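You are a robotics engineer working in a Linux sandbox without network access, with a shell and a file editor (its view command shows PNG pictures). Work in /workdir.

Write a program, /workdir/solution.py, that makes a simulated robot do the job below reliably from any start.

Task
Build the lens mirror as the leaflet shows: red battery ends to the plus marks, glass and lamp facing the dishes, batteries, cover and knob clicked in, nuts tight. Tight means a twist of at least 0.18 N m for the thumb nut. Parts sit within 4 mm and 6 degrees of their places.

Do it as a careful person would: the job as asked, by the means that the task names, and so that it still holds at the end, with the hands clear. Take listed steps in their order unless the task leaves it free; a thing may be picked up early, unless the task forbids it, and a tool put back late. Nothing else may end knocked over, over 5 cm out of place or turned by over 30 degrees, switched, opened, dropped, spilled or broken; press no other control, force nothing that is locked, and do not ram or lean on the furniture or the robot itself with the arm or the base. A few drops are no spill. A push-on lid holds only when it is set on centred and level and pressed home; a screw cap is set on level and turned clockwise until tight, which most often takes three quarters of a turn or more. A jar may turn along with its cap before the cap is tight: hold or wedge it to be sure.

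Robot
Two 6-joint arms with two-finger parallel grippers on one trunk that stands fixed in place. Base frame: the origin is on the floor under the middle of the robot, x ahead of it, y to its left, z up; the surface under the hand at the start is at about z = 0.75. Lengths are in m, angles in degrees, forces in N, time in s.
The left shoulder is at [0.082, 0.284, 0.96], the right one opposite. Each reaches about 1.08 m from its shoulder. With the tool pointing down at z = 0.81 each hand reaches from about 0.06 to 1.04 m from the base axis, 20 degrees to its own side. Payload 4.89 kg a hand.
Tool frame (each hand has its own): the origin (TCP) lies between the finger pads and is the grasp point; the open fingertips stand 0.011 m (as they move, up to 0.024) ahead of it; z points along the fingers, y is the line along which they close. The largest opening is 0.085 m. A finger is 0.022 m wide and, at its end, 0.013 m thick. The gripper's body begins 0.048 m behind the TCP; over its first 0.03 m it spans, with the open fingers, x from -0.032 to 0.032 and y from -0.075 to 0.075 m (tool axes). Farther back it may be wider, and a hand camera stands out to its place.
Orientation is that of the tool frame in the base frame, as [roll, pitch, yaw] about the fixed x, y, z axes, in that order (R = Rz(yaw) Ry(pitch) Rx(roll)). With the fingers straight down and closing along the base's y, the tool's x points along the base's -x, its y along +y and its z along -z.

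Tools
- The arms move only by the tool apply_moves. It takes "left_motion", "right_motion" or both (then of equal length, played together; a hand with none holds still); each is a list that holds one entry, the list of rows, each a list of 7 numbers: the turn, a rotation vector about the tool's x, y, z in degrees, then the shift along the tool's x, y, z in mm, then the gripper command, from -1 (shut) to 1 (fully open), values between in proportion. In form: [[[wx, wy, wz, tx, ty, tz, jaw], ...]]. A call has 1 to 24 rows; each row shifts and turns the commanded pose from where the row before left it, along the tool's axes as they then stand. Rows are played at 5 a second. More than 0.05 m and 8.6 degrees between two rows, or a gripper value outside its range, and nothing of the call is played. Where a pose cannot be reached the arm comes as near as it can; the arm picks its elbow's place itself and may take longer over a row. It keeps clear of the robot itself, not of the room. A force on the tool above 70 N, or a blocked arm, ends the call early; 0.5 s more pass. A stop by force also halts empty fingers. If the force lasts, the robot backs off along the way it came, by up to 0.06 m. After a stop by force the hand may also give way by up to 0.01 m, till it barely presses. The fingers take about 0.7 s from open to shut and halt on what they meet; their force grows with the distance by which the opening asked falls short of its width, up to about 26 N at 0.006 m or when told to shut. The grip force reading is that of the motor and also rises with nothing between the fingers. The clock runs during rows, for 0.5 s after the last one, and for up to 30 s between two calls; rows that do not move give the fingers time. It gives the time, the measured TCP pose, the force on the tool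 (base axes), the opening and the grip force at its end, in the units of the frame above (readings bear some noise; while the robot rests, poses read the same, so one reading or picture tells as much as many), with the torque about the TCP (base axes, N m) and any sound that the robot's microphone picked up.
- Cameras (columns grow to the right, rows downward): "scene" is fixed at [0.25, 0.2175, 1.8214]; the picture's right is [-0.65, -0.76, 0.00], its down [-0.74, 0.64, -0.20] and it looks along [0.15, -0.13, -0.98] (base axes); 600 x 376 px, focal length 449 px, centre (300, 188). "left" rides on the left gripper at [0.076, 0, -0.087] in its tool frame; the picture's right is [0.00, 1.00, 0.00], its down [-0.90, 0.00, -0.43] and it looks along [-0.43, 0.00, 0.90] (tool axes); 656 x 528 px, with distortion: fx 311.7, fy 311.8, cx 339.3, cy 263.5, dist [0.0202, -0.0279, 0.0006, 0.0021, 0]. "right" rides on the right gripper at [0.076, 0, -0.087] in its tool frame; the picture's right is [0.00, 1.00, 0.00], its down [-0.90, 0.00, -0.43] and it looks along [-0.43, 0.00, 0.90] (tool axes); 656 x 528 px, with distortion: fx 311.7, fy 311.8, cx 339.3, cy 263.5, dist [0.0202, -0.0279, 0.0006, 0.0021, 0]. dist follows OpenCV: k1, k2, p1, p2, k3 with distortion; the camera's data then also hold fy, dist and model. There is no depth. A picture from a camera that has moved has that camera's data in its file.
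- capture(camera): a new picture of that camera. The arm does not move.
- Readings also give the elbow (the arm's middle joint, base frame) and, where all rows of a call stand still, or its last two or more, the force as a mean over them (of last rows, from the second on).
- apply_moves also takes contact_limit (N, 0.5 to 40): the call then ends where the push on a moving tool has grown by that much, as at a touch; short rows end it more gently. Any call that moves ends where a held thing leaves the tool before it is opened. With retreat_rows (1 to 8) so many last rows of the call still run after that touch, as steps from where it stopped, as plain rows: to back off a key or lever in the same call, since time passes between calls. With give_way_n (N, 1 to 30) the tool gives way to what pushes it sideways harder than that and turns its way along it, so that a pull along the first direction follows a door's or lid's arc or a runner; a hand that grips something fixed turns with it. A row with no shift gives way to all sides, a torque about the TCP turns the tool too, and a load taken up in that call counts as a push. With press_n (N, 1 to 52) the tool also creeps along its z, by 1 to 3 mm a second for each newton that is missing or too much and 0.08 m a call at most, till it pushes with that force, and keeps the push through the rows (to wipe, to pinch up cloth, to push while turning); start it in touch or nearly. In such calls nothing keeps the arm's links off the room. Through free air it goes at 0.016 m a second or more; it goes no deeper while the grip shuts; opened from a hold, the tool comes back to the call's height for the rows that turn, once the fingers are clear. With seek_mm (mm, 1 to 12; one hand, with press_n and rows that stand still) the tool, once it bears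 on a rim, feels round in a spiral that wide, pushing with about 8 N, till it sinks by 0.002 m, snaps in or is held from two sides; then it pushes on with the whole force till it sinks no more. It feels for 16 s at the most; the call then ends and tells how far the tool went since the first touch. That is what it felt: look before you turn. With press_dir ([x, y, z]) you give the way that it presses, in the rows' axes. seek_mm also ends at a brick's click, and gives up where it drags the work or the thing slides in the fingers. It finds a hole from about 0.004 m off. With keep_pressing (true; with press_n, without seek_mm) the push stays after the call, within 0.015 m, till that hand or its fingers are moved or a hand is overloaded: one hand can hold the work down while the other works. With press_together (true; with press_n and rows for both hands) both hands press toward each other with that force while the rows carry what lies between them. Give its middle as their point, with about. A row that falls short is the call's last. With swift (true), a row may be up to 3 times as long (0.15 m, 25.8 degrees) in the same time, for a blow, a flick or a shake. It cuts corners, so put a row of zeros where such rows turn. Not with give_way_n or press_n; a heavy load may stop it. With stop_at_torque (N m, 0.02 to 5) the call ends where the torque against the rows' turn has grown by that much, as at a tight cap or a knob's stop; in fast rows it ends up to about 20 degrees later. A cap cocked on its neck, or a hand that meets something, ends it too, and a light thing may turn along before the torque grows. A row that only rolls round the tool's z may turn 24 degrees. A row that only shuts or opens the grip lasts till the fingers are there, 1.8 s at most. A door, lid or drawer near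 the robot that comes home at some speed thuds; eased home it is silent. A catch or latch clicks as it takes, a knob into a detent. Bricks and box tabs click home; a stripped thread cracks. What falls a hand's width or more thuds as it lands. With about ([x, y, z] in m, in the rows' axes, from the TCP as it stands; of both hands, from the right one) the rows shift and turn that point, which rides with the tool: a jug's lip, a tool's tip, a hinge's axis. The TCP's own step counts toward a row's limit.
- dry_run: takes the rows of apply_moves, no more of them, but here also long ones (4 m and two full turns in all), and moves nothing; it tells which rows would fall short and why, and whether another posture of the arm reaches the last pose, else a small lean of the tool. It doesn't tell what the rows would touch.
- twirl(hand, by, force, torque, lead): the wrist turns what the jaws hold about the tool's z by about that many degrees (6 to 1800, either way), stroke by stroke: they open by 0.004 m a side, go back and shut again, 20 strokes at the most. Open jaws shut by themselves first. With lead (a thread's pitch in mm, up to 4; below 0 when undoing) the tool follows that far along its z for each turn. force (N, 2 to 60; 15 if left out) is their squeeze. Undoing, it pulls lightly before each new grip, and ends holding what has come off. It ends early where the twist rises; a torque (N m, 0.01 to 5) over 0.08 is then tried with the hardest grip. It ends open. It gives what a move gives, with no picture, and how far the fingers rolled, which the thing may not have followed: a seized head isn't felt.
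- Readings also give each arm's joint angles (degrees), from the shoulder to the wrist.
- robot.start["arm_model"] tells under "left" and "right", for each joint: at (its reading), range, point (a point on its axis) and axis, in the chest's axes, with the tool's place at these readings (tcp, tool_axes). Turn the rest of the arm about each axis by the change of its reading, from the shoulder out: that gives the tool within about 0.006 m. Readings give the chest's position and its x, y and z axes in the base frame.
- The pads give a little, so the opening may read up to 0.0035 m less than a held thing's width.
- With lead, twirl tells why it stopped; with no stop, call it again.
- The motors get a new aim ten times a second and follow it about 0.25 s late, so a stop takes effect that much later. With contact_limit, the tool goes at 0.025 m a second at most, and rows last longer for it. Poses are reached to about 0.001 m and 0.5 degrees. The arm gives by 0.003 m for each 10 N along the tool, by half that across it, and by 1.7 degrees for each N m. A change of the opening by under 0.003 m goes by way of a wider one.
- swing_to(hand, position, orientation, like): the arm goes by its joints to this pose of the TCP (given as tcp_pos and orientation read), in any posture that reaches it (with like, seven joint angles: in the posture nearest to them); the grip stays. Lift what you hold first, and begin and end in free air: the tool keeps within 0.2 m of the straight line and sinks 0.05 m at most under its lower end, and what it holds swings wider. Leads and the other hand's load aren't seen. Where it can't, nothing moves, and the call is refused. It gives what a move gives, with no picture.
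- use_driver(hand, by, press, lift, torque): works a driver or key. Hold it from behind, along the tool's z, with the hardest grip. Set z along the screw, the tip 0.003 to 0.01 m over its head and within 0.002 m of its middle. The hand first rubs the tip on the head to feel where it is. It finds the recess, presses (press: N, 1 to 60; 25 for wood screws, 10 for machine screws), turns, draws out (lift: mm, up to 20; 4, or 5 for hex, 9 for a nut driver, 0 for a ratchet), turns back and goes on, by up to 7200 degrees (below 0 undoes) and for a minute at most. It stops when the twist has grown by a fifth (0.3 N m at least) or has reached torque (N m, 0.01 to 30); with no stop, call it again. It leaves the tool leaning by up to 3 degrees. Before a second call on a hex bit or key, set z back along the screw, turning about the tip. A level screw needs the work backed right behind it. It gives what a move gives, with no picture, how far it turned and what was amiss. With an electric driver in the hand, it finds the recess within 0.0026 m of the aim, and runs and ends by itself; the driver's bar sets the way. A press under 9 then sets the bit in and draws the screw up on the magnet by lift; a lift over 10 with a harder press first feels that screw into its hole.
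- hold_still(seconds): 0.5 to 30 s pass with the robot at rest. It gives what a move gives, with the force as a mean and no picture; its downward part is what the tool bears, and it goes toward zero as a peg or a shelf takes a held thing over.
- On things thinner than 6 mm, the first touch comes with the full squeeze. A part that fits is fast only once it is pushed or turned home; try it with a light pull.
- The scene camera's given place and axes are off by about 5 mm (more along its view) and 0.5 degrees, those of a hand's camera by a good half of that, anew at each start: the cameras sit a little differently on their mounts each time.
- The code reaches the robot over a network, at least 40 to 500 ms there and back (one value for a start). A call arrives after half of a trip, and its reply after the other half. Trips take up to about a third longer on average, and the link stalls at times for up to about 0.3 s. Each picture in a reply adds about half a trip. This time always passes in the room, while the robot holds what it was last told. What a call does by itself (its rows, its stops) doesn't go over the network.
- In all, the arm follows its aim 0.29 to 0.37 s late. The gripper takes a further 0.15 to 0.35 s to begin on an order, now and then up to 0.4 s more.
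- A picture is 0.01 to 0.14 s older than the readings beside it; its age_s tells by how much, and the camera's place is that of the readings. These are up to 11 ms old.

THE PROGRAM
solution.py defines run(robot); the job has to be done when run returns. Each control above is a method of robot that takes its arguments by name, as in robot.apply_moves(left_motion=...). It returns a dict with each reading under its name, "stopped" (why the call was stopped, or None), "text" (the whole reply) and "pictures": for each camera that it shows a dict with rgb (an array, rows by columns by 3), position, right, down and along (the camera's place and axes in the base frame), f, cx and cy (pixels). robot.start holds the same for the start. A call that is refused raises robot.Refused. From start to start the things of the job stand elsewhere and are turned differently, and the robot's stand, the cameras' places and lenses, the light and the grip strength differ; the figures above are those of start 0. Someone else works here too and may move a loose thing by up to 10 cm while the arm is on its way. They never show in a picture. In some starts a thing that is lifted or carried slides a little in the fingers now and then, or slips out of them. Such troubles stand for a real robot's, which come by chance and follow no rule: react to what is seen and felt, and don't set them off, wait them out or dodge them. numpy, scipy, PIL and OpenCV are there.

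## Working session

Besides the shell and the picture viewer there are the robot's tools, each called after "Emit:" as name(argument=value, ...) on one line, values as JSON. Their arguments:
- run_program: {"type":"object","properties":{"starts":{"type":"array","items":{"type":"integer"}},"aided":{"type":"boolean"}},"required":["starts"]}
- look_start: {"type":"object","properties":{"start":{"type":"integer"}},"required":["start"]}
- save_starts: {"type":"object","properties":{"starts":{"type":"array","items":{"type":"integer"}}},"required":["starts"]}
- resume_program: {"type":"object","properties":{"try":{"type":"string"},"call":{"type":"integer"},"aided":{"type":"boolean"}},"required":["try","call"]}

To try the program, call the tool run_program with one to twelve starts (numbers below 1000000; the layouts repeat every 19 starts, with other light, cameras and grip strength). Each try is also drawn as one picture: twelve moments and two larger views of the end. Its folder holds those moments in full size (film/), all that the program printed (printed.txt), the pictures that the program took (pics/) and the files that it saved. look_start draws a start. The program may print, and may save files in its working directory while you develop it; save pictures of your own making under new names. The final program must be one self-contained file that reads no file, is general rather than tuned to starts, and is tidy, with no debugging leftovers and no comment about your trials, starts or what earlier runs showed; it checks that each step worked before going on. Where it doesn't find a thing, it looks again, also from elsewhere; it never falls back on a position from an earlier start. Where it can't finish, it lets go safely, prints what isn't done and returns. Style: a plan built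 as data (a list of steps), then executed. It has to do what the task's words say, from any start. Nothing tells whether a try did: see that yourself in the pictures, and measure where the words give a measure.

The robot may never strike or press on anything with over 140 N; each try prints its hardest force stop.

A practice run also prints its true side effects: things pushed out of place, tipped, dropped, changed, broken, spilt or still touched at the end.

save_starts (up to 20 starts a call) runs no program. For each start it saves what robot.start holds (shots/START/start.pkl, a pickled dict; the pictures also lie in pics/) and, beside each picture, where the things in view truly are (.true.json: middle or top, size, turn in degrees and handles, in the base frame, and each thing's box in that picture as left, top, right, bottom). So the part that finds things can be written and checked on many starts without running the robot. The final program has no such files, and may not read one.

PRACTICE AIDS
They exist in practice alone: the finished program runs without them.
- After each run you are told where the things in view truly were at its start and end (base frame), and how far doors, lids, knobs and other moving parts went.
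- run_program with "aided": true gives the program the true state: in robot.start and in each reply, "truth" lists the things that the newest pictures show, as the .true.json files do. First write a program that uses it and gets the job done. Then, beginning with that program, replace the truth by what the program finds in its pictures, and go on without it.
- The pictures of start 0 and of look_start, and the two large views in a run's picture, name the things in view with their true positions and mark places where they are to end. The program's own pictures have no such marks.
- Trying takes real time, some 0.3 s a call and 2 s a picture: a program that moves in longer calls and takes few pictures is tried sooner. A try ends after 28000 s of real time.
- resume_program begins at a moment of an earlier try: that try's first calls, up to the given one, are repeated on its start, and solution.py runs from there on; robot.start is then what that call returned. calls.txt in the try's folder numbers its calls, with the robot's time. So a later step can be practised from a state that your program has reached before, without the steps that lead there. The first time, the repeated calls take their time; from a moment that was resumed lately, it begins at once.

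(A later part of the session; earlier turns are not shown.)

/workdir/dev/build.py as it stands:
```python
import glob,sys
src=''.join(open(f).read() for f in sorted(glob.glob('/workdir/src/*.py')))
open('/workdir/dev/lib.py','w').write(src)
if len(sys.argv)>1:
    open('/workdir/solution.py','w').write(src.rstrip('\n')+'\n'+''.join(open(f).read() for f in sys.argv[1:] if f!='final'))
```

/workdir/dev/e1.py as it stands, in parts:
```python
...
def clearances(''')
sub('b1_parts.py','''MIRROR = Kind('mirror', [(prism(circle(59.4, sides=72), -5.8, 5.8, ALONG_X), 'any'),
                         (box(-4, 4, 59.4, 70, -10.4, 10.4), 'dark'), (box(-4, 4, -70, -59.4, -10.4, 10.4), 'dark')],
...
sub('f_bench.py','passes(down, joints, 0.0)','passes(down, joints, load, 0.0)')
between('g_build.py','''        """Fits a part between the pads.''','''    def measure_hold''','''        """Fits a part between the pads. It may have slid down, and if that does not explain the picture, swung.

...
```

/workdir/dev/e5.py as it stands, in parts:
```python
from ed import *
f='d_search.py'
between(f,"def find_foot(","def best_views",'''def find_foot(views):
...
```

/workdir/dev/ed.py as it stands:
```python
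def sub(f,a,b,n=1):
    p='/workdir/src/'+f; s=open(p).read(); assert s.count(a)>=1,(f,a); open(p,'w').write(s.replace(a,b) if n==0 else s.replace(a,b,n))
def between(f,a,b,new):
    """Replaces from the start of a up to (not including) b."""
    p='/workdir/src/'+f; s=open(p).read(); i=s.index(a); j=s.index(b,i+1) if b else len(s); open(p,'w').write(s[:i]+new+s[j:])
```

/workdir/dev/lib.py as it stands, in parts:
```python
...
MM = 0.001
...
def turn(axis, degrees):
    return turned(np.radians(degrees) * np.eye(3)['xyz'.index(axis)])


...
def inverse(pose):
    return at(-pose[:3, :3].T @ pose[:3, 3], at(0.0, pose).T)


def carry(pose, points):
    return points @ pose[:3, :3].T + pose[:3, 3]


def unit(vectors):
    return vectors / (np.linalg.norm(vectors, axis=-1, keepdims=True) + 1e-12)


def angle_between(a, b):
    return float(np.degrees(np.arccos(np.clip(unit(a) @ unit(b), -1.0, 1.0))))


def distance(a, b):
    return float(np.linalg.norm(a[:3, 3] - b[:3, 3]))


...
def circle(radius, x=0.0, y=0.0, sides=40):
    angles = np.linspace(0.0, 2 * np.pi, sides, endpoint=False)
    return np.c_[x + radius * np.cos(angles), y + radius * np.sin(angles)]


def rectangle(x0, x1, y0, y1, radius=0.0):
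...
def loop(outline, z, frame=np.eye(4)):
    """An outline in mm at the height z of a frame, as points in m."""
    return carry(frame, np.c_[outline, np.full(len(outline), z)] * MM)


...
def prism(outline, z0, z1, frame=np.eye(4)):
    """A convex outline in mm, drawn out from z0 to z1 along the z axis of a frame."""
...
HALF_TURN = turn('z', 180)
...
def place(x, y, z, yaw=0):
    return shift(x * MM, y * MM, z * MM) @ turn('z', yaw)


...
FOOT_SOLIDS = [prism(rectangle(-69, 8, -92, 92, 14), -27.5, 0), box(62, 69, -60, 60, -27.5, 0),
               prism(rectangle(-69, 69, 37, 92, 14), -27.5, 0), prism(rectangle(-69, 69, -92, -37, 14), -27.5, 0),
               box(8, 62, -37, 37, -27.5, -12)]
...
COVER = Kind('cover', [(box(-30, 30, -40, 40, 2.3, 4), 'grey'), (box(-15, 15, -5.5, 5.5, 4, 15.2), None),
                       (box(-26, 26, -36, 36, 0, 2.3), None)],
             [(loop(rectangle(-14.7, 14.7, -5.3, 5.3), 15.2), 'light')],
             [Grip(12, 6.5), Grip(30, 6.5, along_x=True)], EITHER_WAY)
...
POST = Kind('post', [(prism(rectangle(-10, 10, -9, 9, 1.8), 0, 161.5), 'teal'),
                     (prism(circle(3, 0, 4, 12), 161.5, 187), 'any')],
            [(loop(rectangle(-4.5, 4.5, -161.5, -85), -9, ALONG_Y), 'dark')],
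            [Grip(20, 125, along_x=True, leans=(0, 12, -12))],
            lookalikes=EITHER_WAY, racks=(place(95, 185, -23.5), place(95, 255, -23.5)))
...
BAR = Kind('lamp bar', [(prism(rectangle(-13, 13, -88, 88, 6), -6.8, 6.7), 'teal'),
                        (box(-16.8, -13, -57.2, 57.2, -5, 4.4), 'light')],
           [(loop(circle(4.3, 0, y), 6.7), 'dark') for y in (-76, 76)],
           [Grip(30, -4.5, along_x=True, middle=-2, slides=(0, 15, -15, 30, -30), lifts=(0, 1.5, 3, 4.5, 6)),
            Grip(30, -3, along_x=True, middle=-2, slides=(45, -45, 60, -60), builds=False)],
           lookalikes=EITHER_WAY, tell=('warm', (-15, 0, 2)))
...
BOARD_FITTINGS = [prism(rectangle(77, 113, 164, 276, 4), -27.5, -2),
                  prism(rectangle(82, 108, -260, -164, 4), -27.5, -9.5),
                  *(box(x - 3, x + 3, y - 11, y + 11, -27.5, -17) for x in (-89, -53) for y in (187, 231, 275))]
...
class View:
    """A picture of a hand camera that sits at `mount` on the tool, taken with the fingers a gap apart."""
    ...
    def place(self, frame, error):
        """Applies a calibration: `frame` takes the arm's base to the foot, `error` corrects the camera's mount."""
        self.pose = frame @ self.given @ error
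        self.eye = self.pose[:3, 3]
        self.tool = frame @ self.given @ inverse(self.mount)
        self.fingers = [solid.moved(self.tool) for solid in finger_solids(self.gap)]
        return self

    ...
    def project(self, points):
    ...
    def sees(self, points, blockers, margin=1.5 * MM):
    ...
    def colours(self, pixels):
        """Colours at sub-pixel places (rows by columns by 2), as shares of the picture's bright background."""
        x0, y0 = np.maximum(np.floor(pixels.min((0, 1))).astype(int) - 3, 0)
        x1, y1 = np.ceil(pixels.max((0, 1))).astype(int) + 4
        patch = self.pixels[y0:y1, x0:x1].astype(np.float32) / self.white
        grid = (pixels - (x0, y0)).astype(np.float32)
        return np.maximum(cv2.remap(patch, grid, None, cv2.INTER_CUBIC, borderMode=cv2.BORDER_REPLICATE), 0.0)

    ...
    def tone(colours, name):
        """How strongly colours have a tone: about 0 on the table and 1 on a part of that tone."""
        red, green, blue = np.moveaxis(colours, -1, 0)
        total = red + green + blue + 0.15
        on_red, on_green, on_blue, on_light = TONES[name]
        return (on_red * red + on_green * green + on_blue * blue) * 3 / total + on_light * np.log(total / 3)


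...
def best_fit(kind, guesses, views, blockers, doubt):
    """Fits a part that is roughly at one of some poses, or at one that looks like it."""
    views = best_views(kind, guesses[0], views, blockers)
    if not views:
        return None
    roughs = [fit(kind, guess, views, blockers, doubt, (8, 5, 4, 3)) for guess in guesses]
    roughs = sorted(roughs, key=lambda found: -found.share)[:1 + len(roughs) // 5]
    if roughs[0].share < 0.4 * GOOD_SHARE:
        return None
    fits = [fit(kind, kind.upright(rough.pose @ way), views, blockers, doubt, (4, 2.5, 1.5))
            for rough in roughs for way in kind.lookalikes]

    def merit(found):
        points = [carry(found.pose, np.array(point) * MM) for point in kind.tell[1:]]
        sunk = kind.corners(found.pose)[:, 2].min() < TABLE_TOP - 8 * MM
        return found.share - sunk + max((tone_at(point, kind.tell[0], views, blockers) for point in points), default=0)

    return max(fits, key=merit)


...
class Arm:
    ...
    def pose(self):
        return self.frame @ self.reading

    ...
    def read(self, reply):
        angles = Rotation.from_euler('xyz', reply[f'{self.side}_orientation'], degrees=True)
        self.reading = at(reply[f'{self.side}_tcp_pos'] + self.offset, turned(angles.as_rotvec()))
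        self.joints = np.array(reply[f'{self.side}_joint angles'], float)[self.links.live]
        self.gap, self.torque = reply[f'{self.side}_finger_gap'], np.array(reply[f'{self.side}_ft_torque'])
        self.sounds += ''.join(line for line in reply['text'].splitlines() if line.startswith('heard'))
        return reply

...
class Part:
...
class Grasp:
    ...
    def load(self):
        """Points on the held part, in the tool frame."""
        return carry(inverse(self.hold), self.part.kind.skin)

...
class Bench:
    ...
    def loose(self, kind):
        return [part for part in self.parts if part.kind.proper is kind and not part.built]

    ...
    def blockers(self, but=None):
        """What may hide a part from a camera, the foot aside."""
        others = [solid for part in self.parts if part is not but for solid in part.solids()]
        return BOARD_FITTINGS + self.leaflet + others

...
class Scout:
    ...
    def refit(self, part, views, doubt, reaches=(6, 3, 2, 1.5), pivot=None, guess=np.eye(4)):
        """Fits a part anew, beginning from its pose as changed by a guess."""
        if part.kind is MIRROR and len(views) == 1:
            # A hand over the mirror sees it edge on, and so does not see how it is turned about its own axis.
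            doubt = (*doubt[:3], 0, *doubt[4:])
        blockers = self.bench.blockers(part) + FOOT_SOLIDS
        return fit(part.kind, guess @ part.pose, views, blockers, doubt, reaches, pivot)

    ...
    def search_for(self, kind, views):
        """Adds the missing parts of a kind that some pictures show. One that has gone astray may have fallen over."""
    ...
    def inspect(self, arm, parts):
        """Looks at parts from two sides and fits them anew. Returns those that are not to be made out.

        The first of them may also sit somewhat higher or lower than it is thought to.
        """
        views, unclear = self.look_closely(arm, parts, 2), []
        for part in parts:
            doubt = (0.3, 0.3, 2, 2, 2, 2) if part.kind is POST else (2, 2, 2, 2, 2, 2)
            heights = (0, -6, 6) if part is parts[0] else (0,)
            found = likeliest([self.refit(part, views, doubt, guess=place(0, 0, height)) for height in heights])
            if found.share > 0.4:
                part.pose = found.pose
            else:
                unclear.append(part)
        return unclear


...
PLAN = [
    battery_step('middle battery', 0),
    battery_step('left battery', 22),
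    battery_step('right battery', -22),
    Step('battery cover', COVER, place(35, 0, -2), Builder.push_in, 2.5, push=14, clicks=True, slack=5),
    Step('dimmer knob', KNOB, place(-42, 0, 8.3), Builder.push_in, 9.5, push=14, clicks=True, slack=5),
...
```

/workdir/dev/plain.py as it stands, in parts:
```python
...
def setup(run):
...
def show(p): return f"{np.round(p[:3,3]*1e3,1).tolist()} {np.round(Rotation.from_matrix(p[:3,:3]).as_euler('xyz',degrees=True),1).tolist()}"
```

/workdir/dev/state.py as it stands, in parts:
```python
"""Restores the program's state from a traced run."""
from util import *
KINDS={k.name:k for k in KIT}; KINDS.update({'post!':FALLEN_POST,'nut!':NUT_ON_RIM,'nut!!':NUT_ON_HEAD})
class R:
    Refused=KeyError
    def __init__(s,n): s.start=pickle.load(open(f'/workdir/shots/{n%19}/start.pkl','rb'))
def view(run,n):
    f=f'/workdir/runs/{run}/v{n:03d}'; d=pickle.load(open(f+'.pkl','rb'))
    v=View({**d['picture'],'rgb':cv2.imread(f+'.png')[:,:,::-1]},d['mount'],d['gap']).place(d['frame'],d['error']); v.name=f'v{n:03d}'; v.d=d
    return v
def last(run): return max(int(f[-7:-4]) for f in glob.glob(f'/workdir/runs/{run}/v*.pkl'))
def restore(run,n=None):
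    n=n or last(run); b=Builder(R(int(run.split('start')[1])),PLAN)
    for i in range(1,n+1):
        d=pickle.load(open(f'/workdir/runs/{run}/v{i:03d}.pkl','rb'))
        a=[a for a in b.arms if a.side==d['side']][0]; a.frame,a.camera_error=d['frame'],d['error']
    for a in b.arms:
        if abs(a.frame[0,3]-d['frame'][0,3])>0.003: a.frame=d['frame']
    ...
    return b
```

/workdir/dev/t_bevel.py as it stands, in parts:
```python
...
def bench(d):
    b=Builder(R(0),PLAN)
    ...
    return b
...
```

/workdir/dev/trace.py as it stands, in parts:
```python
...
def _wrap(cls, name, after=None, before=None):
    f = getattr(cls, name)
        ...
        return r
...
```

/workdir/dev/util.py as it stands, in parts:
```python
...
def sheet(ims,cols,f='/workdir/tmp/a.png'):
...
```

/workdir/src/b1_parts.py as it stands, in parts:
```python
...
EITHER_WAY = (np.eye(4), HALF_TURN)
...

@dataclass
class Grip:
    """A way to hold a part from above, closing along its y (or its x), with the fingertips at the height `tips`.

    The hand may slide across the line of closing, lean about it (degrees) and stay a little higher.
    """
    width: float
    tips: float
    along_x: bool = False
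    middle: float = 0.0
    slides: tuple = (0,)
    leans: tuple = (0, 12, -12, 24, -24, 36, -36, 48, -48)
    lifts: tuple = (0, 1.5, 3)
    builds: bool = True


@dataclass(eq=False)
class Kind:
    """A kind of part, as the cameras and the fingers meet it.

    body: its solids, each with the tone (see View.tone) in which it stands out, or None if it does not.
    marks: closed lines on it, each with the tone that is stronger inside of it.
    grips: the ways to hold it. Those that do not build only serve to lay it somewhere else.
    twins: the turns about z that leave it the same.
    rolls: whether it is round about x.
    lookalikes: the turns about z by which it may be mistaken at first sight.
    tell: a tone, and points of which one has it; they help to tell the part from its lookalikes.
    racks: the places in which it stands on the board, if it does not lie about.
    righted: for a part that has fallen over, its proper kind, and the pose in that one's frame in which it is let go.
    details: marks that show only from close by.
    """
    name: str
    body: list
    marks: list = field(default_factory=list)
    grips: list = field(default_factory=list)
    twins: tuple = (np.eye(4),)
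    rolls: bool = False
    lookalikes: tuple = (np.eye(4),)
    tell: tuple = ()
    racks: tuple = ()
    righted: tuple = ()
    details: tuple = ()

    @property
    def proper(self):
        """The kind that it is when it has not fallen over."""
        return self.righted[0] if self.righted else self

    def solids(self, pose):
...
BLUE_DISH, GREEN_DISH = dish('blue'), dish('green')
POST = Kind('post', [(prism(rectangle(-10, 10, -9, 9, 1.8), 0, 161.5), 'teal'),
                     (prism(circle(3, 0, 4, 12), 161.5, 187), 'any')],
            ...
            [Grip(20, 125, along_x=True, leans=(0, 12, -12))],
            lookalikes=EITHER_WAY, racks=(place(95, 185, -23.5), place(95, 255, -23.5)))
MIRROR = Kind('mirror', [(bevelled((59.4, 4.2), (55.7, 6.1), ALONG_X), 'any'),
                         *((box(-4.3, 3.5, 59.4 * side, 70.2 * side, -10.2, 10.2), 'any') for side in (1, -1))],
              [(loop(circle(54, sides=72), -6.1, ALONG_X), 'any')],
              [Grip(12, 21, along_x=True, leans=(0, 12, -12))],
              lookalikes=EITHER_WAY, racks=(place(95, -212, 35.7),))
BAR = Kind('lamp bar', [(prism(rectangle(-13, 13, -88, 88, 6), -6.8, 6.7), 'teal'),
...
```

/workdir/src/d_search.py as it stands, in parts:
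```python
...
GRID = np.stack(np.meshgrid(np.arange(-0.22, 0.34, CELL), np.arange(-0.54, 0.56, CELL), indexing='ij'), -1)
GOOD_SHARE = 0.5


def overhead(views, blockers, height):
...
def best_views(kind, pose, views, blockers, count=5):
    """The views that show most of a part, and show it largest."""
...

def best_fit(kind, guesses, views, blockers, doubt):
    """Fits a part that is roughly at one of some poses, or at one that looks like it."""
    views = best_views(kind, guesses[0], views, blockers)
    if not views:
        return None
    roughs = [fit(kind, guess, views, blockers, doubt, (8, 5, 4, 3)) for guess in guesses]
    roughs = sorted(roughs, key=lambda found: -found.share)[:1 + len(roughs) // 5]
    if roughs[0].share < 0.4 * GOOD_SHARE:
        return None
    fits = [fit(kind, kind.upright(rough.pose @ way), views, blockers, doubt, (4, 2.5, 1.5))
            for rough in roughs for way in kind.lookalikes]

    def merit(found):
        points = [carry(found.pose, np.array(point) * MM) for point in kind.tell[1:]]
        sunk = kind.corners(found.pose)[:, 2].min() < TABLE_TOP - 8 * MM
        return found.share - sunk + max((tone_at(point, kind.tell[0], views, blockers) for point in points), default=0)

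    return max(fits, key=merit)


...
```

```bash
cd /workdir/dev; cat > t_face4.py <<'E'
import state
from util import *
rows=[]; ims={-1:[],1:[]}
Z=np.arange(95,156,5.)
for run in sorted(glob.glob('/workdir/runs/02[01]_*'))[int(sys.argv[1])::2]:
    run=run.split('/')[-1]
    tr=open(f'/workdir/runs/{run}/trace.txt').read()
    n=int([l for l in tr.split('STOCK')[0].split('\n') if 'pic v' in l][-1].split('pic v')[1][:3])
    N=state.last(run); V=[state.view(run,i) for i in range(1,N+1)]; C={}
    for v in V[n:]: C.setdefault(v.d['side'],(v.d['frame'],v.d['error']))
    for v in V[:n]: v.place(*C[v.d['side']])
    for i,v in enumerate(V):
        d=V[max(i,n)].d
        if d['step'] in ('mirror','lamp bar','left nut','right nut'): continue
        parts=[Part(state.KINDS[k],p,bl) for k,p,bl in d['parts']]
        for j,p in enumerate(parts):
            if p.kind is not POST or (d['held'] and d['held'][0]==j): continue
            solids=[s for q in parts if q is not p for s in q.solids()]+BOARD_FITTINGS+FOOT_SOLIDS
            if d['held'] and parts[d['held'][0]].kind is POST: continue
            mid=p.pose@place(0,0,125); sight=unit(carry(inverse(mid),v.eye)); side=np.sign(sight[1])
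            P=carry(p.pose,np.array([[[x,9*side,z] for z in Z] for x in (-7,0,7)])*MM)
            s=v.sees(P.reshape(-1,3),solids,2*MM).reshape(3,-1).all(0)
            if s.mean()<0.6: continue
            c=np.log(v.colours(v.project(P[:,s]))+0.1)
            a=np.median(np.abs((c[0]+c[2])/2-c[1]).max(1)); dark=np.median(((c[0]+c[2])/2-c[1]).mean(1))
            rows.append((('first' if i<n else 'later')+('B' if p.built else ''),side,np.degrees(np.arcsin(abs(sight[1]))),distance(mid,v.pose),a,dark,run,v.name))
pickle.dump(rows,open(f'/workdir/tmp/post{sys.argv[1]}.pkl','wb'))
E
(OMP_NUM_THREADS=1 python t_face4.py 0 & OMP_NUM_THREADS=1 python t_face4.py 1; wait)
python - <<'E'
import pickle,numpy as np
rows=sum((pickle.load(open(f'/workdir/tmp/post{i}.pkl','rb')) for i in (0,1)),[])
for w in ('first','later','laterB'):
    for lo,hi in ((5,12),(12,20),(20,35),(35,90)):
        for side in (-1,1):
            x=np.array([r[4:6] for r in rows if r[0]==w and r[1]==side and lo<=r[2]<hi])
            if len(x): print(w,lo,hi,'G' if side<0 else 'B',len(x),np.round(np.percentile(x[:,0],[0,5,50,95,100]),2),np.round(np.percentile(x[:,1],[0,5,50,95,100]),2))
E
```

```text
first 5 12 G 24 [0.5  0.5  1.02 1.3  1.43] [0.47 0.47 0.89 1.1  1.15]
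first 5 12 B 12 [0.02 0.03 0.07 0.14 0.16] [-0.    0.    0.05  0.11  0.12]
first 12 20 G 21 [1.06 1.07 1.16 1.25 1.27] [0.84 0.85 0.9  0.98 0.99]
first 12 20 B 11 [0.02 0.02 0.04 0.14 0.17] [-0.01 -0.    0.01  0.1   0.13]
first 20 35 G 21 [0.76 0.81 0.91 0.97 0.97] [0.72 0.73 0.8  0.86 0.86]
first 20 35 B 26 [0.01 0.01 0.02 0.05 0.06] [-0.04 -0.03 -0.01  0.    0.01]
first 35 90 G 3 [0.99 1.   1.06 1.15 1.16] [0.91 0.92 1.01 1.02 1.02]
first 35 90 B 24 [0.01 0.01 0.02 0.02 0.03] [-0.01 -0.01  0.    0.01  0.01]
later 5 12 G 2 [0.48 0.49 0.62 0.74 0.76] [0.43 0.44 0.53 0.61 0.62]
later 12 20 G 1 [0.84 0.84 0.84 0.84 0.84] [-0.76 -0.76 -0.76 -0.76 -0.76]
later 12 20 B 1 [0.15 0.15 0.15 0.15 0.15] [0.15 0.15 0.15 0.15 0.15]
later 20 35 G 33 [0.23 0.52 0.63 0.98 1.2 ] [0.06 0.48 0.6  0.88 1.09]
later 20 35 B 22 [0.01 0.01 0.03 0.04 0.04] [-0.02 -0.    0.01  0.02  0.02]
later 35 90 G 2 [0.94 0.94 0.94 0.94 0.94] [0.85 0.85 0.88 0.92 0.92]
later 35 90 B 1 [0.02 0.02 0.02 0.02 0.02] [0.01 0.01 0.01 0.01 0.01]
laterB 5 12 G 5 [0.81 0.86 1.1  1.35 1.39] [0.68 0.71 0.89 1.1  1.1 ]
laterB 5 12 B 3 [0.01 0.01 0.03 0.08 0.09] [-0.01 -0.01  0.02  0.07  0.07]
laterB 12 20 G 41 [0.62 0.71 1.15 1.58 1.63] [0.54 0.59 0.92 1.25 1.27]
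laterB 12 20 B 21 [0.01 0.01 0.02 0.03 0.03] [-0.02 -0.02 -0.01  0.    0.01]
laterB 20 35 G 23 [0.58 0.6  0.67 1.08 1.26] [0.52 0.54 0.6  0.89 1.07]
laterB 20 35 B 4 [0.01 0.01 0.01 0.02 0.02] [-0.01 -0.01 -0.    0.    0.  ]
laterB 35 90 G 21 [0.6  0.61 0.69 0.76 0.77] [0.52 0.52 0.63 0.7  0.72]
```

```bash
cd /workdir/dev; cp -r ../src ../backup/src_022b; python - <<'E'
from ed import *
sub('b1_parts.py','''@dataclass(eq=False)
class Kind:''','''@dataclass
class Front:
    """A face of a part that shows a pattern, while the opposite one is plain.

    frame: the frame whose z axis points out of it.
    depth: how far it lies along that axis.
    spots, step: places on it, and the step from each to a place that may differ from it in colour.
    """
    frame: np.ndarray
    depth: float
    spots: np.ndarray
    step: tuple


@dataclass(eq=False)
class Kind:''')
sub('b1_parts.py','''    racks: the places''','''    front: the face, if any, by which the part is told from itself turned round.
    racks: the places''')
sub('b1_parts.py','''    racks: tuple = ()
''','''    front: Front = None
    racks: tuple = ()
''')
sub('b1_parts.py','''            lookalikes=EITHER_WAY, racks=(place(95, 185, -23.5), place(95, 255, -23.5)))''',
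'''            lookalikes=EITHER_WAY, front=GROOVE, racks=(place(95, 185, -23.5), place(95, 255, -23.5)))''')
sub('b1_parts.py','''              lookalikes=EITHER_WAY, racks=(place(95, -212, 35.7),))''',
'''              lookalikes=EITHER_WAY, front=GLASS, racks=(place(95, -212, 35.7),))''')
sub('b1_parts.py','''POST = Kind('post', [(prism(rectangle(-10''','''GROOVE = Front(turn('x', 90), 9, np.array([(x, z) for x in (-6, 0) for z in range(95, 156, 5)]), (6, 0))
GLASS = Front(turn('y', -90), 6.1, np.vstack([circle(radius, sides=radius) for radius in range(6, 43, 6)]), (8, 0))
POST = Kind('post', [(prism(rectangle(-10''')
sub('d_search.py','''def best_fit(''','''def facing(kind, pose, views, blockers):
    """The views' votes, from -1 to 1 each, on whether a part's front is where a pose has it and not opposite."""
    front, votes = kind.front, 0.0
    for view, (way, sign) in itertools.product(views if front else (), zip(EITHER_WAY, (1, -1))):
        frame = pose @ way @ front.frame
        pairs = np.stack([loop(spots, front.depth, frame) for spots in (front.spots, front.spots + front.step)])
        seen = view.sees(pairs[0], blockers, 2 * MM) & view.sees(pairs[1], blockers, 2 * MM)
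        if seen.mean() > 0.7 and angle_between(view.eye - pairs.mean((0, 1)), frame[:3, 2]) < 78:
            here, there = np.log(view.colours(view.project(pairs[:, seen])) + 0.1)
            contrast = np.percentile(np.abs(here - there).max(1), 95)
            votes += sign * np.clip(contrast / PLAIN_CONTRAST - 1, -1, 1)
    return votes


def best_fit(''')
sub('d_search.py','GOOD_SHARE = 0.5\n','GOOD_SHARE = 0.5\nPLAIN_CONTRAST = 0.2\n')
E
python build.py; cat > t_face5.py <<'E'
import state,lib
from util import *
D=sum((pickle.load(open(f'/workdir/tmp/faces{i}.pkl','rb')) for i in (0,1)),[])
lib.PLAIN_CONTRAST=10
rows=[]
def con(kind,pose,v,solids):
    x=facing(kind,pose,[v],solids)
    return None if x==0 else (-np.sign(x),(1-abs(x))*10)
for run,w,pose,vs,solids in D:
    for v in vs:
        c=con(MIRROR,pose,v,solids)
        if c: rows.append((w,*c))
for w in ('first','later','again','seat','end'):
    for s in (1,-1):
        x=[r[2] for r in rows if r[0]==w and r[1]==s]
        if x: print('mirror',w,'front' if s>0 else 'back',len(x),np.round(np.percentile(x,[0,5,25,50,75,95,100]),2))
lib.PLAIN_CONTRAST=0.2
for w in ('first','again','seat','end'):
    print(w,np.round(sorted(facing(MIRROR,pose,best_views(MIRROR,pose,vs,solids),solids) for run,ww,pose,vs,solids in D if ww==w),1))
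E
python t_face5.py
cat > t_face6.py <<'E'
import state,lib
from util import *
rows=[]; lib.PLAIN_CONTRAST=10
for run in sorted(glob.glob('/workdir/runs/02[01]_*')+glob.glob('/workdir/runs/018_*'))[int(sys.argv[1])::2]:
    run=run.split('/')[-1]
    tr=open(f'/workdir/runs/{run}/trace.txt').read()
    n=int([l for l in tr.split('STOCK')[0].split('\n') if 'pic v' in l][-1].split('pic v')[1][:3])
    N=state.last(run); V=[state.view(run,i) for i in range(1,N+1)]; C={}
    for v in V[n:]: C.setdefault(v.d['side'],(v.d['frame'],v.d['error']))
    for v in V[:n]: v.place(*C[v.d['side']])
    for i,v in enumerate(V):
        d=V[max(i,n)].d
        parts=[Part(state.KINDS[k],p,bl) for k,p,bl in d['parts']]
        for j,p in enumerate(parts):
            if p.kind is not POST or (d['held'] and (i>=n)): continue
            solids=[s for q in parts if q is not p for s in q.solids()]+BOARD_FITTINGS+FOOT_SOLIDS
            pose=p.pose if i<n or not p.built else V[min(i+2,N-1)].d and [q for k,q,_ in V[min(i+2,N-1)].d['parts'] if k=='post' and distance(q,p.pose)<0.02][:1]
            if i>=n and p.built:
                if not pose: continue
                pose=pose[0]
            x=facing(POST,pose,[v],solids)
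            if x: rows.append((('first' if i<n else 'later')+(d['step'][-4:] if p.built else ''),-np.sign(x),(1-abs(x))*10,run,v.name))
pickle.dump(rows,open(f'/workdir/tmp/post{sys.argv[1]}.pkl','wb'))
E
(OMP_NUM_THREADS=1 python t_face6.py 0 & OMP_NUM_THREADS=1 python t_face6.py 1; wait)
python - <<'E'
import pickle,numpy as np
rows=sum((pickle.load(open(f'/workdir/tmp/post{i}.pkl','rb')) for i in (0,1)),[])
for w in sorted({r[0] for r in rows}):
    for s in (1,-1):
        x=[r[2] for r in rows if r[0]==w and r[1]==s]
        if x: print('post',w,'front' if s>0 else 'back',len(x),np.round(np.percentile(x,[0,5,25,50,75,95,100]),2))
print([r for r in rows if r[1]<0 and r[2]>0.2][:30])
E
```

```text
mirror first front 69 [0.19 0.2  0.3  0.39 0.53 1.02 1.26]
mirror first back 53 [0.08 0.08 0.1  0.12 0.14 0.17 0.2 ]
mirror later front 36 [0.2  0.21 0.28 0.32 0.38 0.98 1.17]
mirror later back 3 [0.12 0.13 0.15 0.18 0.18 0.19 0.19]
mirror again front 1 [0.43 0.43 0.43 0.43 0.43 0.43 0.43]
mirror seat back 23 [0.06 0.06 0.06 0.06 0.07 0.07 0.07]
mirror end front 13 [0.57 0.58 0.65 0.71 0.81 0.88 0.88]
mirror end back 11 [0.04 0.05 0.05 0.06 0.06 0.07 0.07]
first [0.6 1.1 1.2 1.3 1.4 1.4 1.5 1.5 1.6 1.6 1.6 1.7 1.8 1.9 2.  2.  2.  2.1 2.1 2.2 2.2 2.2 2.2 2.2 2.2 2.2 2.2 2.3 2.3 2.4 2.4 2.5 2.5 2.5 2.7 3. ]
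again [1.]
seat [0.6 0.6 0.6 0.6 0.7 0.7 0.7 0.7 0.7 0.7 0.7 0.7 0.7 0.7 0.7 0.7 0.7 0.7 0.7 0.7 0.7 0.7 0.7]
end [0.6 0.7 0.7 0.7 0.7 0.7 0.7 0.7 0.7 0.8 1.  1.  1.  1.  1.  1.  1.  1.  1.  1.  1.  1.  1.8]
post first front 45 [0.89 0.94 1.03 1.07 1.15 1.28 1.31]
post first back 89 [0.04 0.04 0.05 0.06 0.08 0.15 0.33]
post later front 55 [0.55 0.85 0.9  0.96 1.07 1.31 1.46]
post later back 38 [0.03 0.04 0.04 0.05 0.06 0.23 0.78]
post later nut back 21 [0.02 0.03 0.03 0.04 0.05 0.05 0.06]
post laterpost front 73 [0.82 0.93 0.99 1.03 1.12 1.26 1.54]
post laterpost back 35 [0.02 0.02 0.02 0.03 0.03 0.05 0.06]
post laterrror front 36 [1.01 1.16 1.22 1.27 1.39 1.45 1.55]
post laterrror back 38 [0.02 0.02 0.02 0.03 0.03 0.06 0.07]
[('first', np.float32(-1.0), np.float32(0.21557093), '018_start31', 'v002'), ('later', np.float32(-1.0), np.float32(0.7150185), '018_start42', 'v078'), ('later', np.float32(-1.0), np.float32(0.7843268), '018_start42', 'v079'), ('first', np.float32(-1.0), np.float32(0.33008814), '020_start48', 'v002')]
```

```bash
cd /workdir/dev; python - <<'E'
from ed import *
sub('d_search.py','''def facing(kind, pose, views, blockers):
    """The views' votes, from -1 to 1 each, on whether a part's front is where a pose has it and not opposite."""
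''','''def faced(kind, pose, views, blockers):
    """A part's pose, turned round if the views vote that its front is on the other side."""
''')
sub('d_search.py','''    return votes
''','''    return pose @ HALF_TURN if votes < -0.3 else pose
''')
sub('d_search.py','''    return max(fits, key=merit)
''','''    best = max(fits, key=merit)
    best.pose = faced(kind, best.pose, views, blockers)
    return best
''')
sub('g_build.py','''            if found.share > 0.4:
                part.pose = found.pose
            else:
                unclear.append(part)''','''            if found.share > 0.4:
                part.pose = faced(part.kind, found.pose, views, self.bench.blockers(part) + FOOT_SOLIDS)
            else:
                unclear.append(part)''')
sub('g_build.py','''"""Looks at parts from two sides and fits them anew. Returns those that are not to be made out.''',
'''"""Looks from two sides where parts are and which way they face. Returns those that are not to be made out.''')
E
python build.py; cat > t75d.py <<'E'
from plain import *
import lib
b,first,V=setup('022_start75')
b.search_for(POST,first)
solids=b.bench.blockers()+FOOT_SOLIDS
f=best_fit(MIRROR,[MIRROR.racks[0]],[V[606],V[609],V[612]],solids,(4,4,3,3,3,3)); print('again',show(f.pose))
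f=best_fit(MIRROR,[MIRROR.racks[0]@HALF_TURN],[V[606],V[609],V[612]],solids,(4,4,3,3,3,3)); print('again',show(f.pose))
posts=[Part(POST,s.seat,True) for s in PLAN if s.kind is POST]; m=Part(MIRROR,place(-4,0,76.2),True); b.bench.parts=posts+[m]
for ids in ((664,667),(1020,1023)):
    vs=[V[i] for i in ids]
    if ids[0]>1000: b.bench.parts.append(Part(BAR,place(-4,0,149.2),True))
    f=b.refit(m,vs,(2,2,2,2,2,2)); print(ids,round(f.share,2),show(f.pose),'->',show(faced(MIRROR,f.pose,vs,b.bench.blockers(m)+FOOT_SOLIDS)))
    for p in posts:
        f=b.refit(p,vs,(0.3,0.3,2,2,2,2)); print('  post',round(f.share,2),show(f.pose),'->',show(faced(POST,f.pose,vs,b.bench.blockers(p)+FOOT_SOLIDS)))
E
python t75d.py
cat > flip.py <<'E'


# ===== development: wrong sides on purpose, short plan =====
PLAN[:] = [s for s in PLAN if s.kind in (POST, MIRROR, BAR, COVER)]
def _flip(b, r, dt):
    for p in b.bench.loose(MIRROR) + b.bench.loose(POST): p.pose = p.pose @ HALF_TURN
_wrap(Builder, 'get_bearings', _flip)
PLAN[:] = [s for s in PLAN if s.kind is not COVER]
E
python build.py trace.py flip.py
```

```text
again [94.5, -212.2, 36.2] [0.2, 0.2, 0.1]
again [94.5, -212.2, 36.2] [0.1, 0.2, 0.1]
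(664, 667) 0.59 [-5.5, 1.2, 76.9] [0.4, 1.1, -0.1] -> [-5.5, 1.2, 76.9] [-0.4, -1.1, 179.9]
  post 0.58 [-4.0, -72.0, -20.5] [0.1, 0.8, 179.7] -> [-4.0, -72.0, -20.5] [0.1, 0.8, 179.7]
  post 0.61 [-4.0, 72.0, -19.7] [-0.0, -0.2, -0.3] -> [-4.0, 72.0, -19.7] [-0.0, -0.2, -0.3]
(1020, 1023) 0.75 [-5.8, -0.4, 75.8] [0.2, 0.3, -0.4] -> [-5.8, -0.4, 75.8] [-0.2, -0.3, 179.6]
  post 0.74 [-4.0, -72.0, -19.6] [0.5, 1.0, 179.7] -> [-4.0, -72.0, -19.6] [0.5, 1.0, 179.7]
  post 0.79 [-4.0, 72.1, -20.2] [-0.4, -0.1, 0.0] -> [-4.0, 72.1, -20.2] [-0.4, -0.1, 0.0]
```

```bash
cd /workdir/dev; cat > t_pol.py <<'E'
from plain import *
ims=[]
for run in sorted(glob.glob(f'/workdir/runs/{sys.argv[1]}_*')):
    run=run.split('/')[-1]; b,first,V=setup(run)
    P=np.array([[35+x,y,-6] for x in(-12,0,18) for y in(-22,0,22)])*MM
    best=None
    for v in V.values():
        if v.sees(P,[]).all():
            t=View.tone(v.colours(v.project(P[None])),'warm').min()
            if t>0.6: best=v
    g=np.arange(-50,50,0.4); G=np.stack([*np.meshgrid(35-g,-g,indexing='ij'),np.full((len(g),)*2,-6)],-1)*MM
    im=cv2.remap(best.pixels,best.project(G).astype(np.float32),None,cv2.INTER_CUBIC)[:,:,::-1].copy() if best else np.zeros((250,250,3),np.uint8)
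    cv2.putText(im,run[4:],(2,12),0,0.45,(0,0,255),1); ims.append(im)
sheet(ims,6)
E
python t_pol.py 022
```

```text
(no output)
```

View /workdir/tmp/a.png

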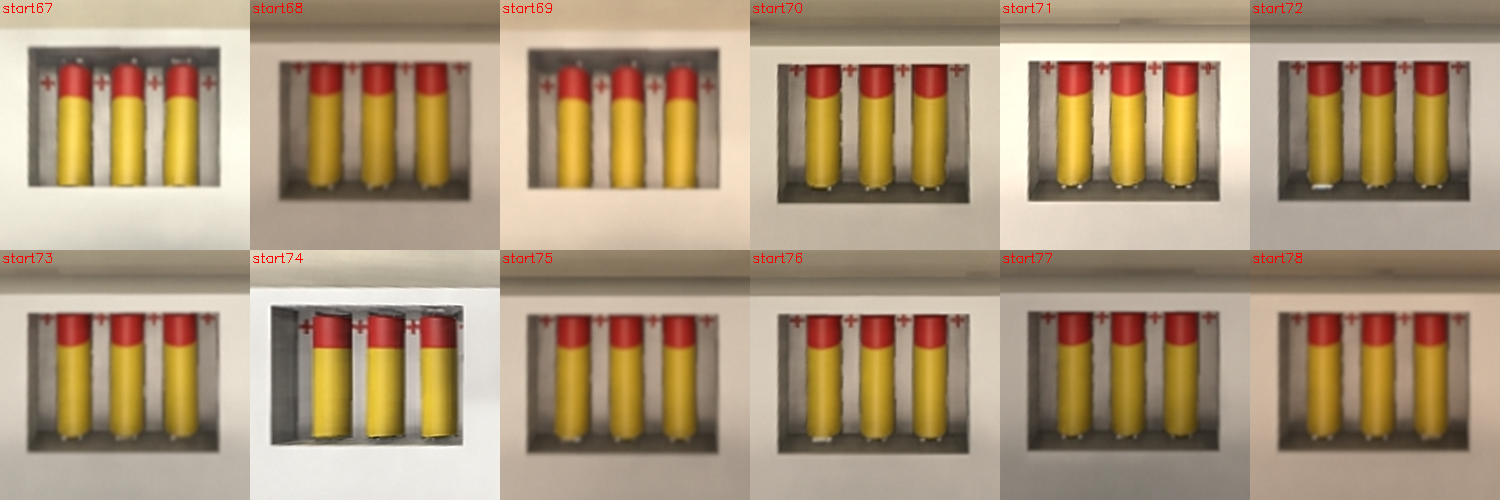

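Emit:
run_program(starts=[75,3,10], aided=true)

```text
start 75: the program ran to its end; ended at 615 s after 338 calls; force stops 0; side effects: none; picture: runs/023_start75/film.png
truly, at the start (base frame, m): grooved post middle [0.568, 0.134, 0.853], turned -90.0 degrees; lens dish middle [0.358, -0.089, 0.764], turned -63.0 degrees; grooved post middle [0.568, 0.064, 0.853], turned -90.0 degrees; lens dish middle [0.343, 0.046, 0.762], turned 114.0 degrees; round mirror middle [0.568, -0.333, 0.819], turned -90.0 degrees; lamp bar middle [0.59, -0.143, 0.763], turned 78.0 degrees; battery middle [0.471, 0.164, 0.763], turned -133.0 degrees; battery middle [0.532, -0.007, 0.763], turned -84.0 degrees; battery middle [0.543, 0.241, 0.757], turned 99.0 degrees; thumb nut middle [0.693, -0.061, 0.757], turned 117.0 degrees; thumb nut middle [0.346, 0.192, 0.758], turned 169.0 degrees; battery cover middle [0.642, 0.104, 0.762], turned -137.0 degrees; dimmer knob middle [0.627, -0.347, 0.757], turned 118.0 degrees; wipes box middle [0.513, 0.38, 0.758], turned -95.0 degrees; long peg middle [0.593, -0.585, 0.795], turned -90.0 degrees; lens box middle [0.408, 0.385, 0.759], turned -86.0 degrees
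truly, at the end (base frame, m): grooved post middle [0.469, -0.049, 0.857], turned -90.0 degrees; lens dish middle [0.358, -0.089, 0.764], turned -63.0 degrees; grooved post middle [0.469, -0.193, 0.857], turned 90.0 degrees; lens dish middle [0.343, 0.046, 0.762], turned 114.0 degrees; round mirror middle [0.469, -0.12, 0.859], turned 90.0 degrees; lamp bar middle [0.467, -0.121, 0.933], turned -90.0 degrees; battery middle [0.471, 0.164, 0.763], turned -133.0 degrees; battery middle [0.532, -0.007, 0.763], turned -84.0 degrees; battery middle [0.543, 0.241, 0.757], turned 99.0 degrees; thumb nut middle [0.693, -0.061, 0.757], turned 117.0 degrees; thumb nut middle [0.346, 0.192, 0.758], turned 169.0 degrees; battery cover middle [0.642, 0.104, 0.762], turned -137.0 degrees; dimmer knob middle [0.627, -0.347, 0.757], turned 118.0 degrees; bottle brush middle [0.478, -0.645, 0.812], turned -90.0 degrees; washed cap middle [0.411, -0.585, 0.767], turned -90.0 degrees; short peg middle [0.518, -0.6, 0.78], turned -90.0 degrees
truly, parts that move: brown mailer right outer wall turns from 90 (shut) to 0 (open) degrees: -0 at the start, -0 to -0 on the way, -0 at the end; brown mailer right wall top turns from 90 (shut) to 0 (open) degrees: -0 at the start, -0 to -0 on the way, -0 at the end; brown mailer right front ear turns from 90 (shut) to 0 (open) degrees: -0 at the start, -0 to -0 on the way, -0 at the end
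  right post: the post does not sit right
done: right post
  left post: the post does not sit right
done: left post
done: mirror
done: lamp bar
the lens mirror is built

start 3: the program ran to its end; ended at 726 s after 336 calls; force stops 0; side effects: none; picture: runs/023_start3/film.png
truly, at the start (base frame, m): grooved post middle [0.468, 0.284, 0.853], turned -90.0 degrees; lens dish middle [0.228, 0.137, 0.758], turned 62.0 degrees; grooved post middle [0.468, 0.214, 0.853], turned -90.0 degrees; lens dish middle [0.534, -0.134, 0.758], turned -24.0 degrees; round mirror middle [0.468, -0.183, 0.819], turned -90.0 degrees; lamp bar middle [0.344, -0.181, 0.763], turned -66.0 degrees; battery middle [0.42, 0.336, 0.763], turned -47.0 degrees; battery middle [0.488, 0.082, 0.763], turned -124.0 degrees; battery middle [0.402, 0.235, 0.763], turned 81.0 degrees; thumb nut middle [0.238, 0.214, 0.757], turned -159.0 degrees; thumb nut middle [0.56, -0.06, 0.757], turned 68.0 degrees; battery cover middle [0.537, 0.163, 0.762], turned -179.0 degrees; dimmer knob middle [0.248, -0.028, 0.761], turned 154.0 degrees; mirror leaflet middle [0.709, 0.057, 0.883], turned -95.0 degrees; wipes box middle [0.413, 0.53, 0.758], turned -95.0 degrees; mirror foot middle [0.373, 0.029, 0.775], turned -90.0 degrees
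truly, at the end (base frame, m): grooved post middle [0.369, 0.101, 0.857], turned -90.0 degrees; lens dish middle [0.228, 0.137, 0.758], turned 62.0 degrees; grooved post middle [0.369, -0.043, 0.857], turned 90.0 degrees; lens dish middle [0.534, -0.134, 0.758], turned -24.0 degrees; round mirror middle [0.369, 0.028, 0.859], turned 90.0 degrees; lamp bar middle [0.367, 0.029, 0.933], turned -90.0 degrees; battery middle [0.42, 0.336, 0.763], turned -47.0 degrees; battery middle [0.488, 0.082, 0.763], turned -124.0 degrees; battery middle [0.402, 0.235, 0.763], turned 82.0 degrees; thumb nut middle [0.238, 0.214, 0.757], turned -159.0 degrees; thumb nut middle [0.56, -0.06, 0.757], turned 68.0 degrees; battery cover middle [0.537, 0.163, 0.762], turned -179.0 degrees; dimmer knob middle [0.248, -0.028, 0.761], turned 154.0 degrees; bottle brush middle [0.378, -0.495, 0.812], turned -90.0 degrees; long peg middle [0.493, -0.555, 0.795], turned -90.0 degrees; short peg middle [0.418, -0.54, 0.78], turned -90.0 degrees
truly, parts that move: brown mailer right inner wall turns from 90 (shut) to 0 (open) degrees: -0 at the start, -0 to -0 on the way, -0 at the end
  right post: the post does not sit right
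done: right post
  left post: the post does not sit right
done: left post
done: mirror
done: lamp bar
not done: mirror

start 10: the program ran to its end; ended at 1170 s after 517 calls; force stops 0; side effects: none; picture: runs/023_start10/film.png
truly, at the start (base frame, m): grooved post middle [0.618, 0.234, 0.853], turned -90.0 degrees; lens dish middle [0.676, -0.143, 0.761], turned 130.0 degrees; grooved post middle [0.618, 0.164, 0.853], turned -90.0 degrees; lens dish middle [0.396, -0.259, 0.762], turned 37.0 degrees; round mirror middle [0.618, -0.233, 0.819], turned -90.0 degrees; lamp bar middle [0.488, -0.238, 0.763], turned 103.0 degrees; battery middle [0.391, 0.244, 0.757], turned -178.0 degrees; battery middle [0.569, 0.21, 0.763], turned 71.0 degrees; battery middle [0.709, 0.047, 0.757], turned 34.0 degrees; thumb nut middle [0.372, 0.072, 0.757], turned 180.0 degrees; thumb nut middle [0.38, 0.16, 0.757], turned -107.0 degrees; battery cover middle [0.394, -0.087, 0.763], turned -76.0 degrees; dimmer knob middle [0.382, -0.395, 0.757], turned -164.0 degrees; wipes box middle [0.563, 0.48, 0.758], turned -95.0 degrees; long peg middle [0.643, -0.485, 0.795], turned -90.0 degrees; mirror leaflet middle [0.863, -0.095, 0.883], turned -87.0 degrees
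truly, at the end (base frame, m): grooved post middle [0.519, 0.05, 0.857], turned -90.0 degrees; lens dish middle [0.677, -0.143, 0.761], turned 130.0 degrees; grooved post middle [0.519, -0.094, 0.857], turned 90.0 degrees; lens dish middle [0.395, -0.259, 0.762], turned 36.0 degrees; round mirror middle [0.519, -0.022, 0.859], turned 90.0 degrees; lamp bar middle [0.517, -0.021, 0.933], turned -90.0 degrees; battery middle [0.391, 0.244, 0.757], turned -178.0 degrees; battery middle [0.569, 0.209, 0.763], turned 71.0 degrees; battery middle [0.709, 0.047, 0.757], turned 34.0 degrees; thumb nut middle [0.372, 0.072, 0.757], turned 180.0 degrees; thumb nut middle [0.38, 0.16, 0.757], turned -107.0 degrees; battery cover middle [0.393, -0.087, 0.763], turned -76.0 degrees; dimmer knob middle [0.382, -0.395, 0.757], turned -164.0 degrees; bottle brush middle [0.528, -0.545, 0.812], turned -90.0 degrees; washed cap middle [0.461, -0.545, 0.767], turned -90.0 degrees; washed cap middle [0.461, -0.605, 0.767], turned -90.0 degrees
truly, parts that move: brown mailer right inner wall turns from 90 (shut) to 0 (open) degrees: -0 at the start, -0 to -0 on the way, -0 at the end; brown mailer right wall top turns from 90 (shut) to 0 (open) degrees: -0 at the start, -0 to -0 on the way, -0 at the end
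  right post: the post does not sit right
done: right post
  left post: the post does not go in
done: left post
done: mirror
done: lamp bar
not done: mirror
```

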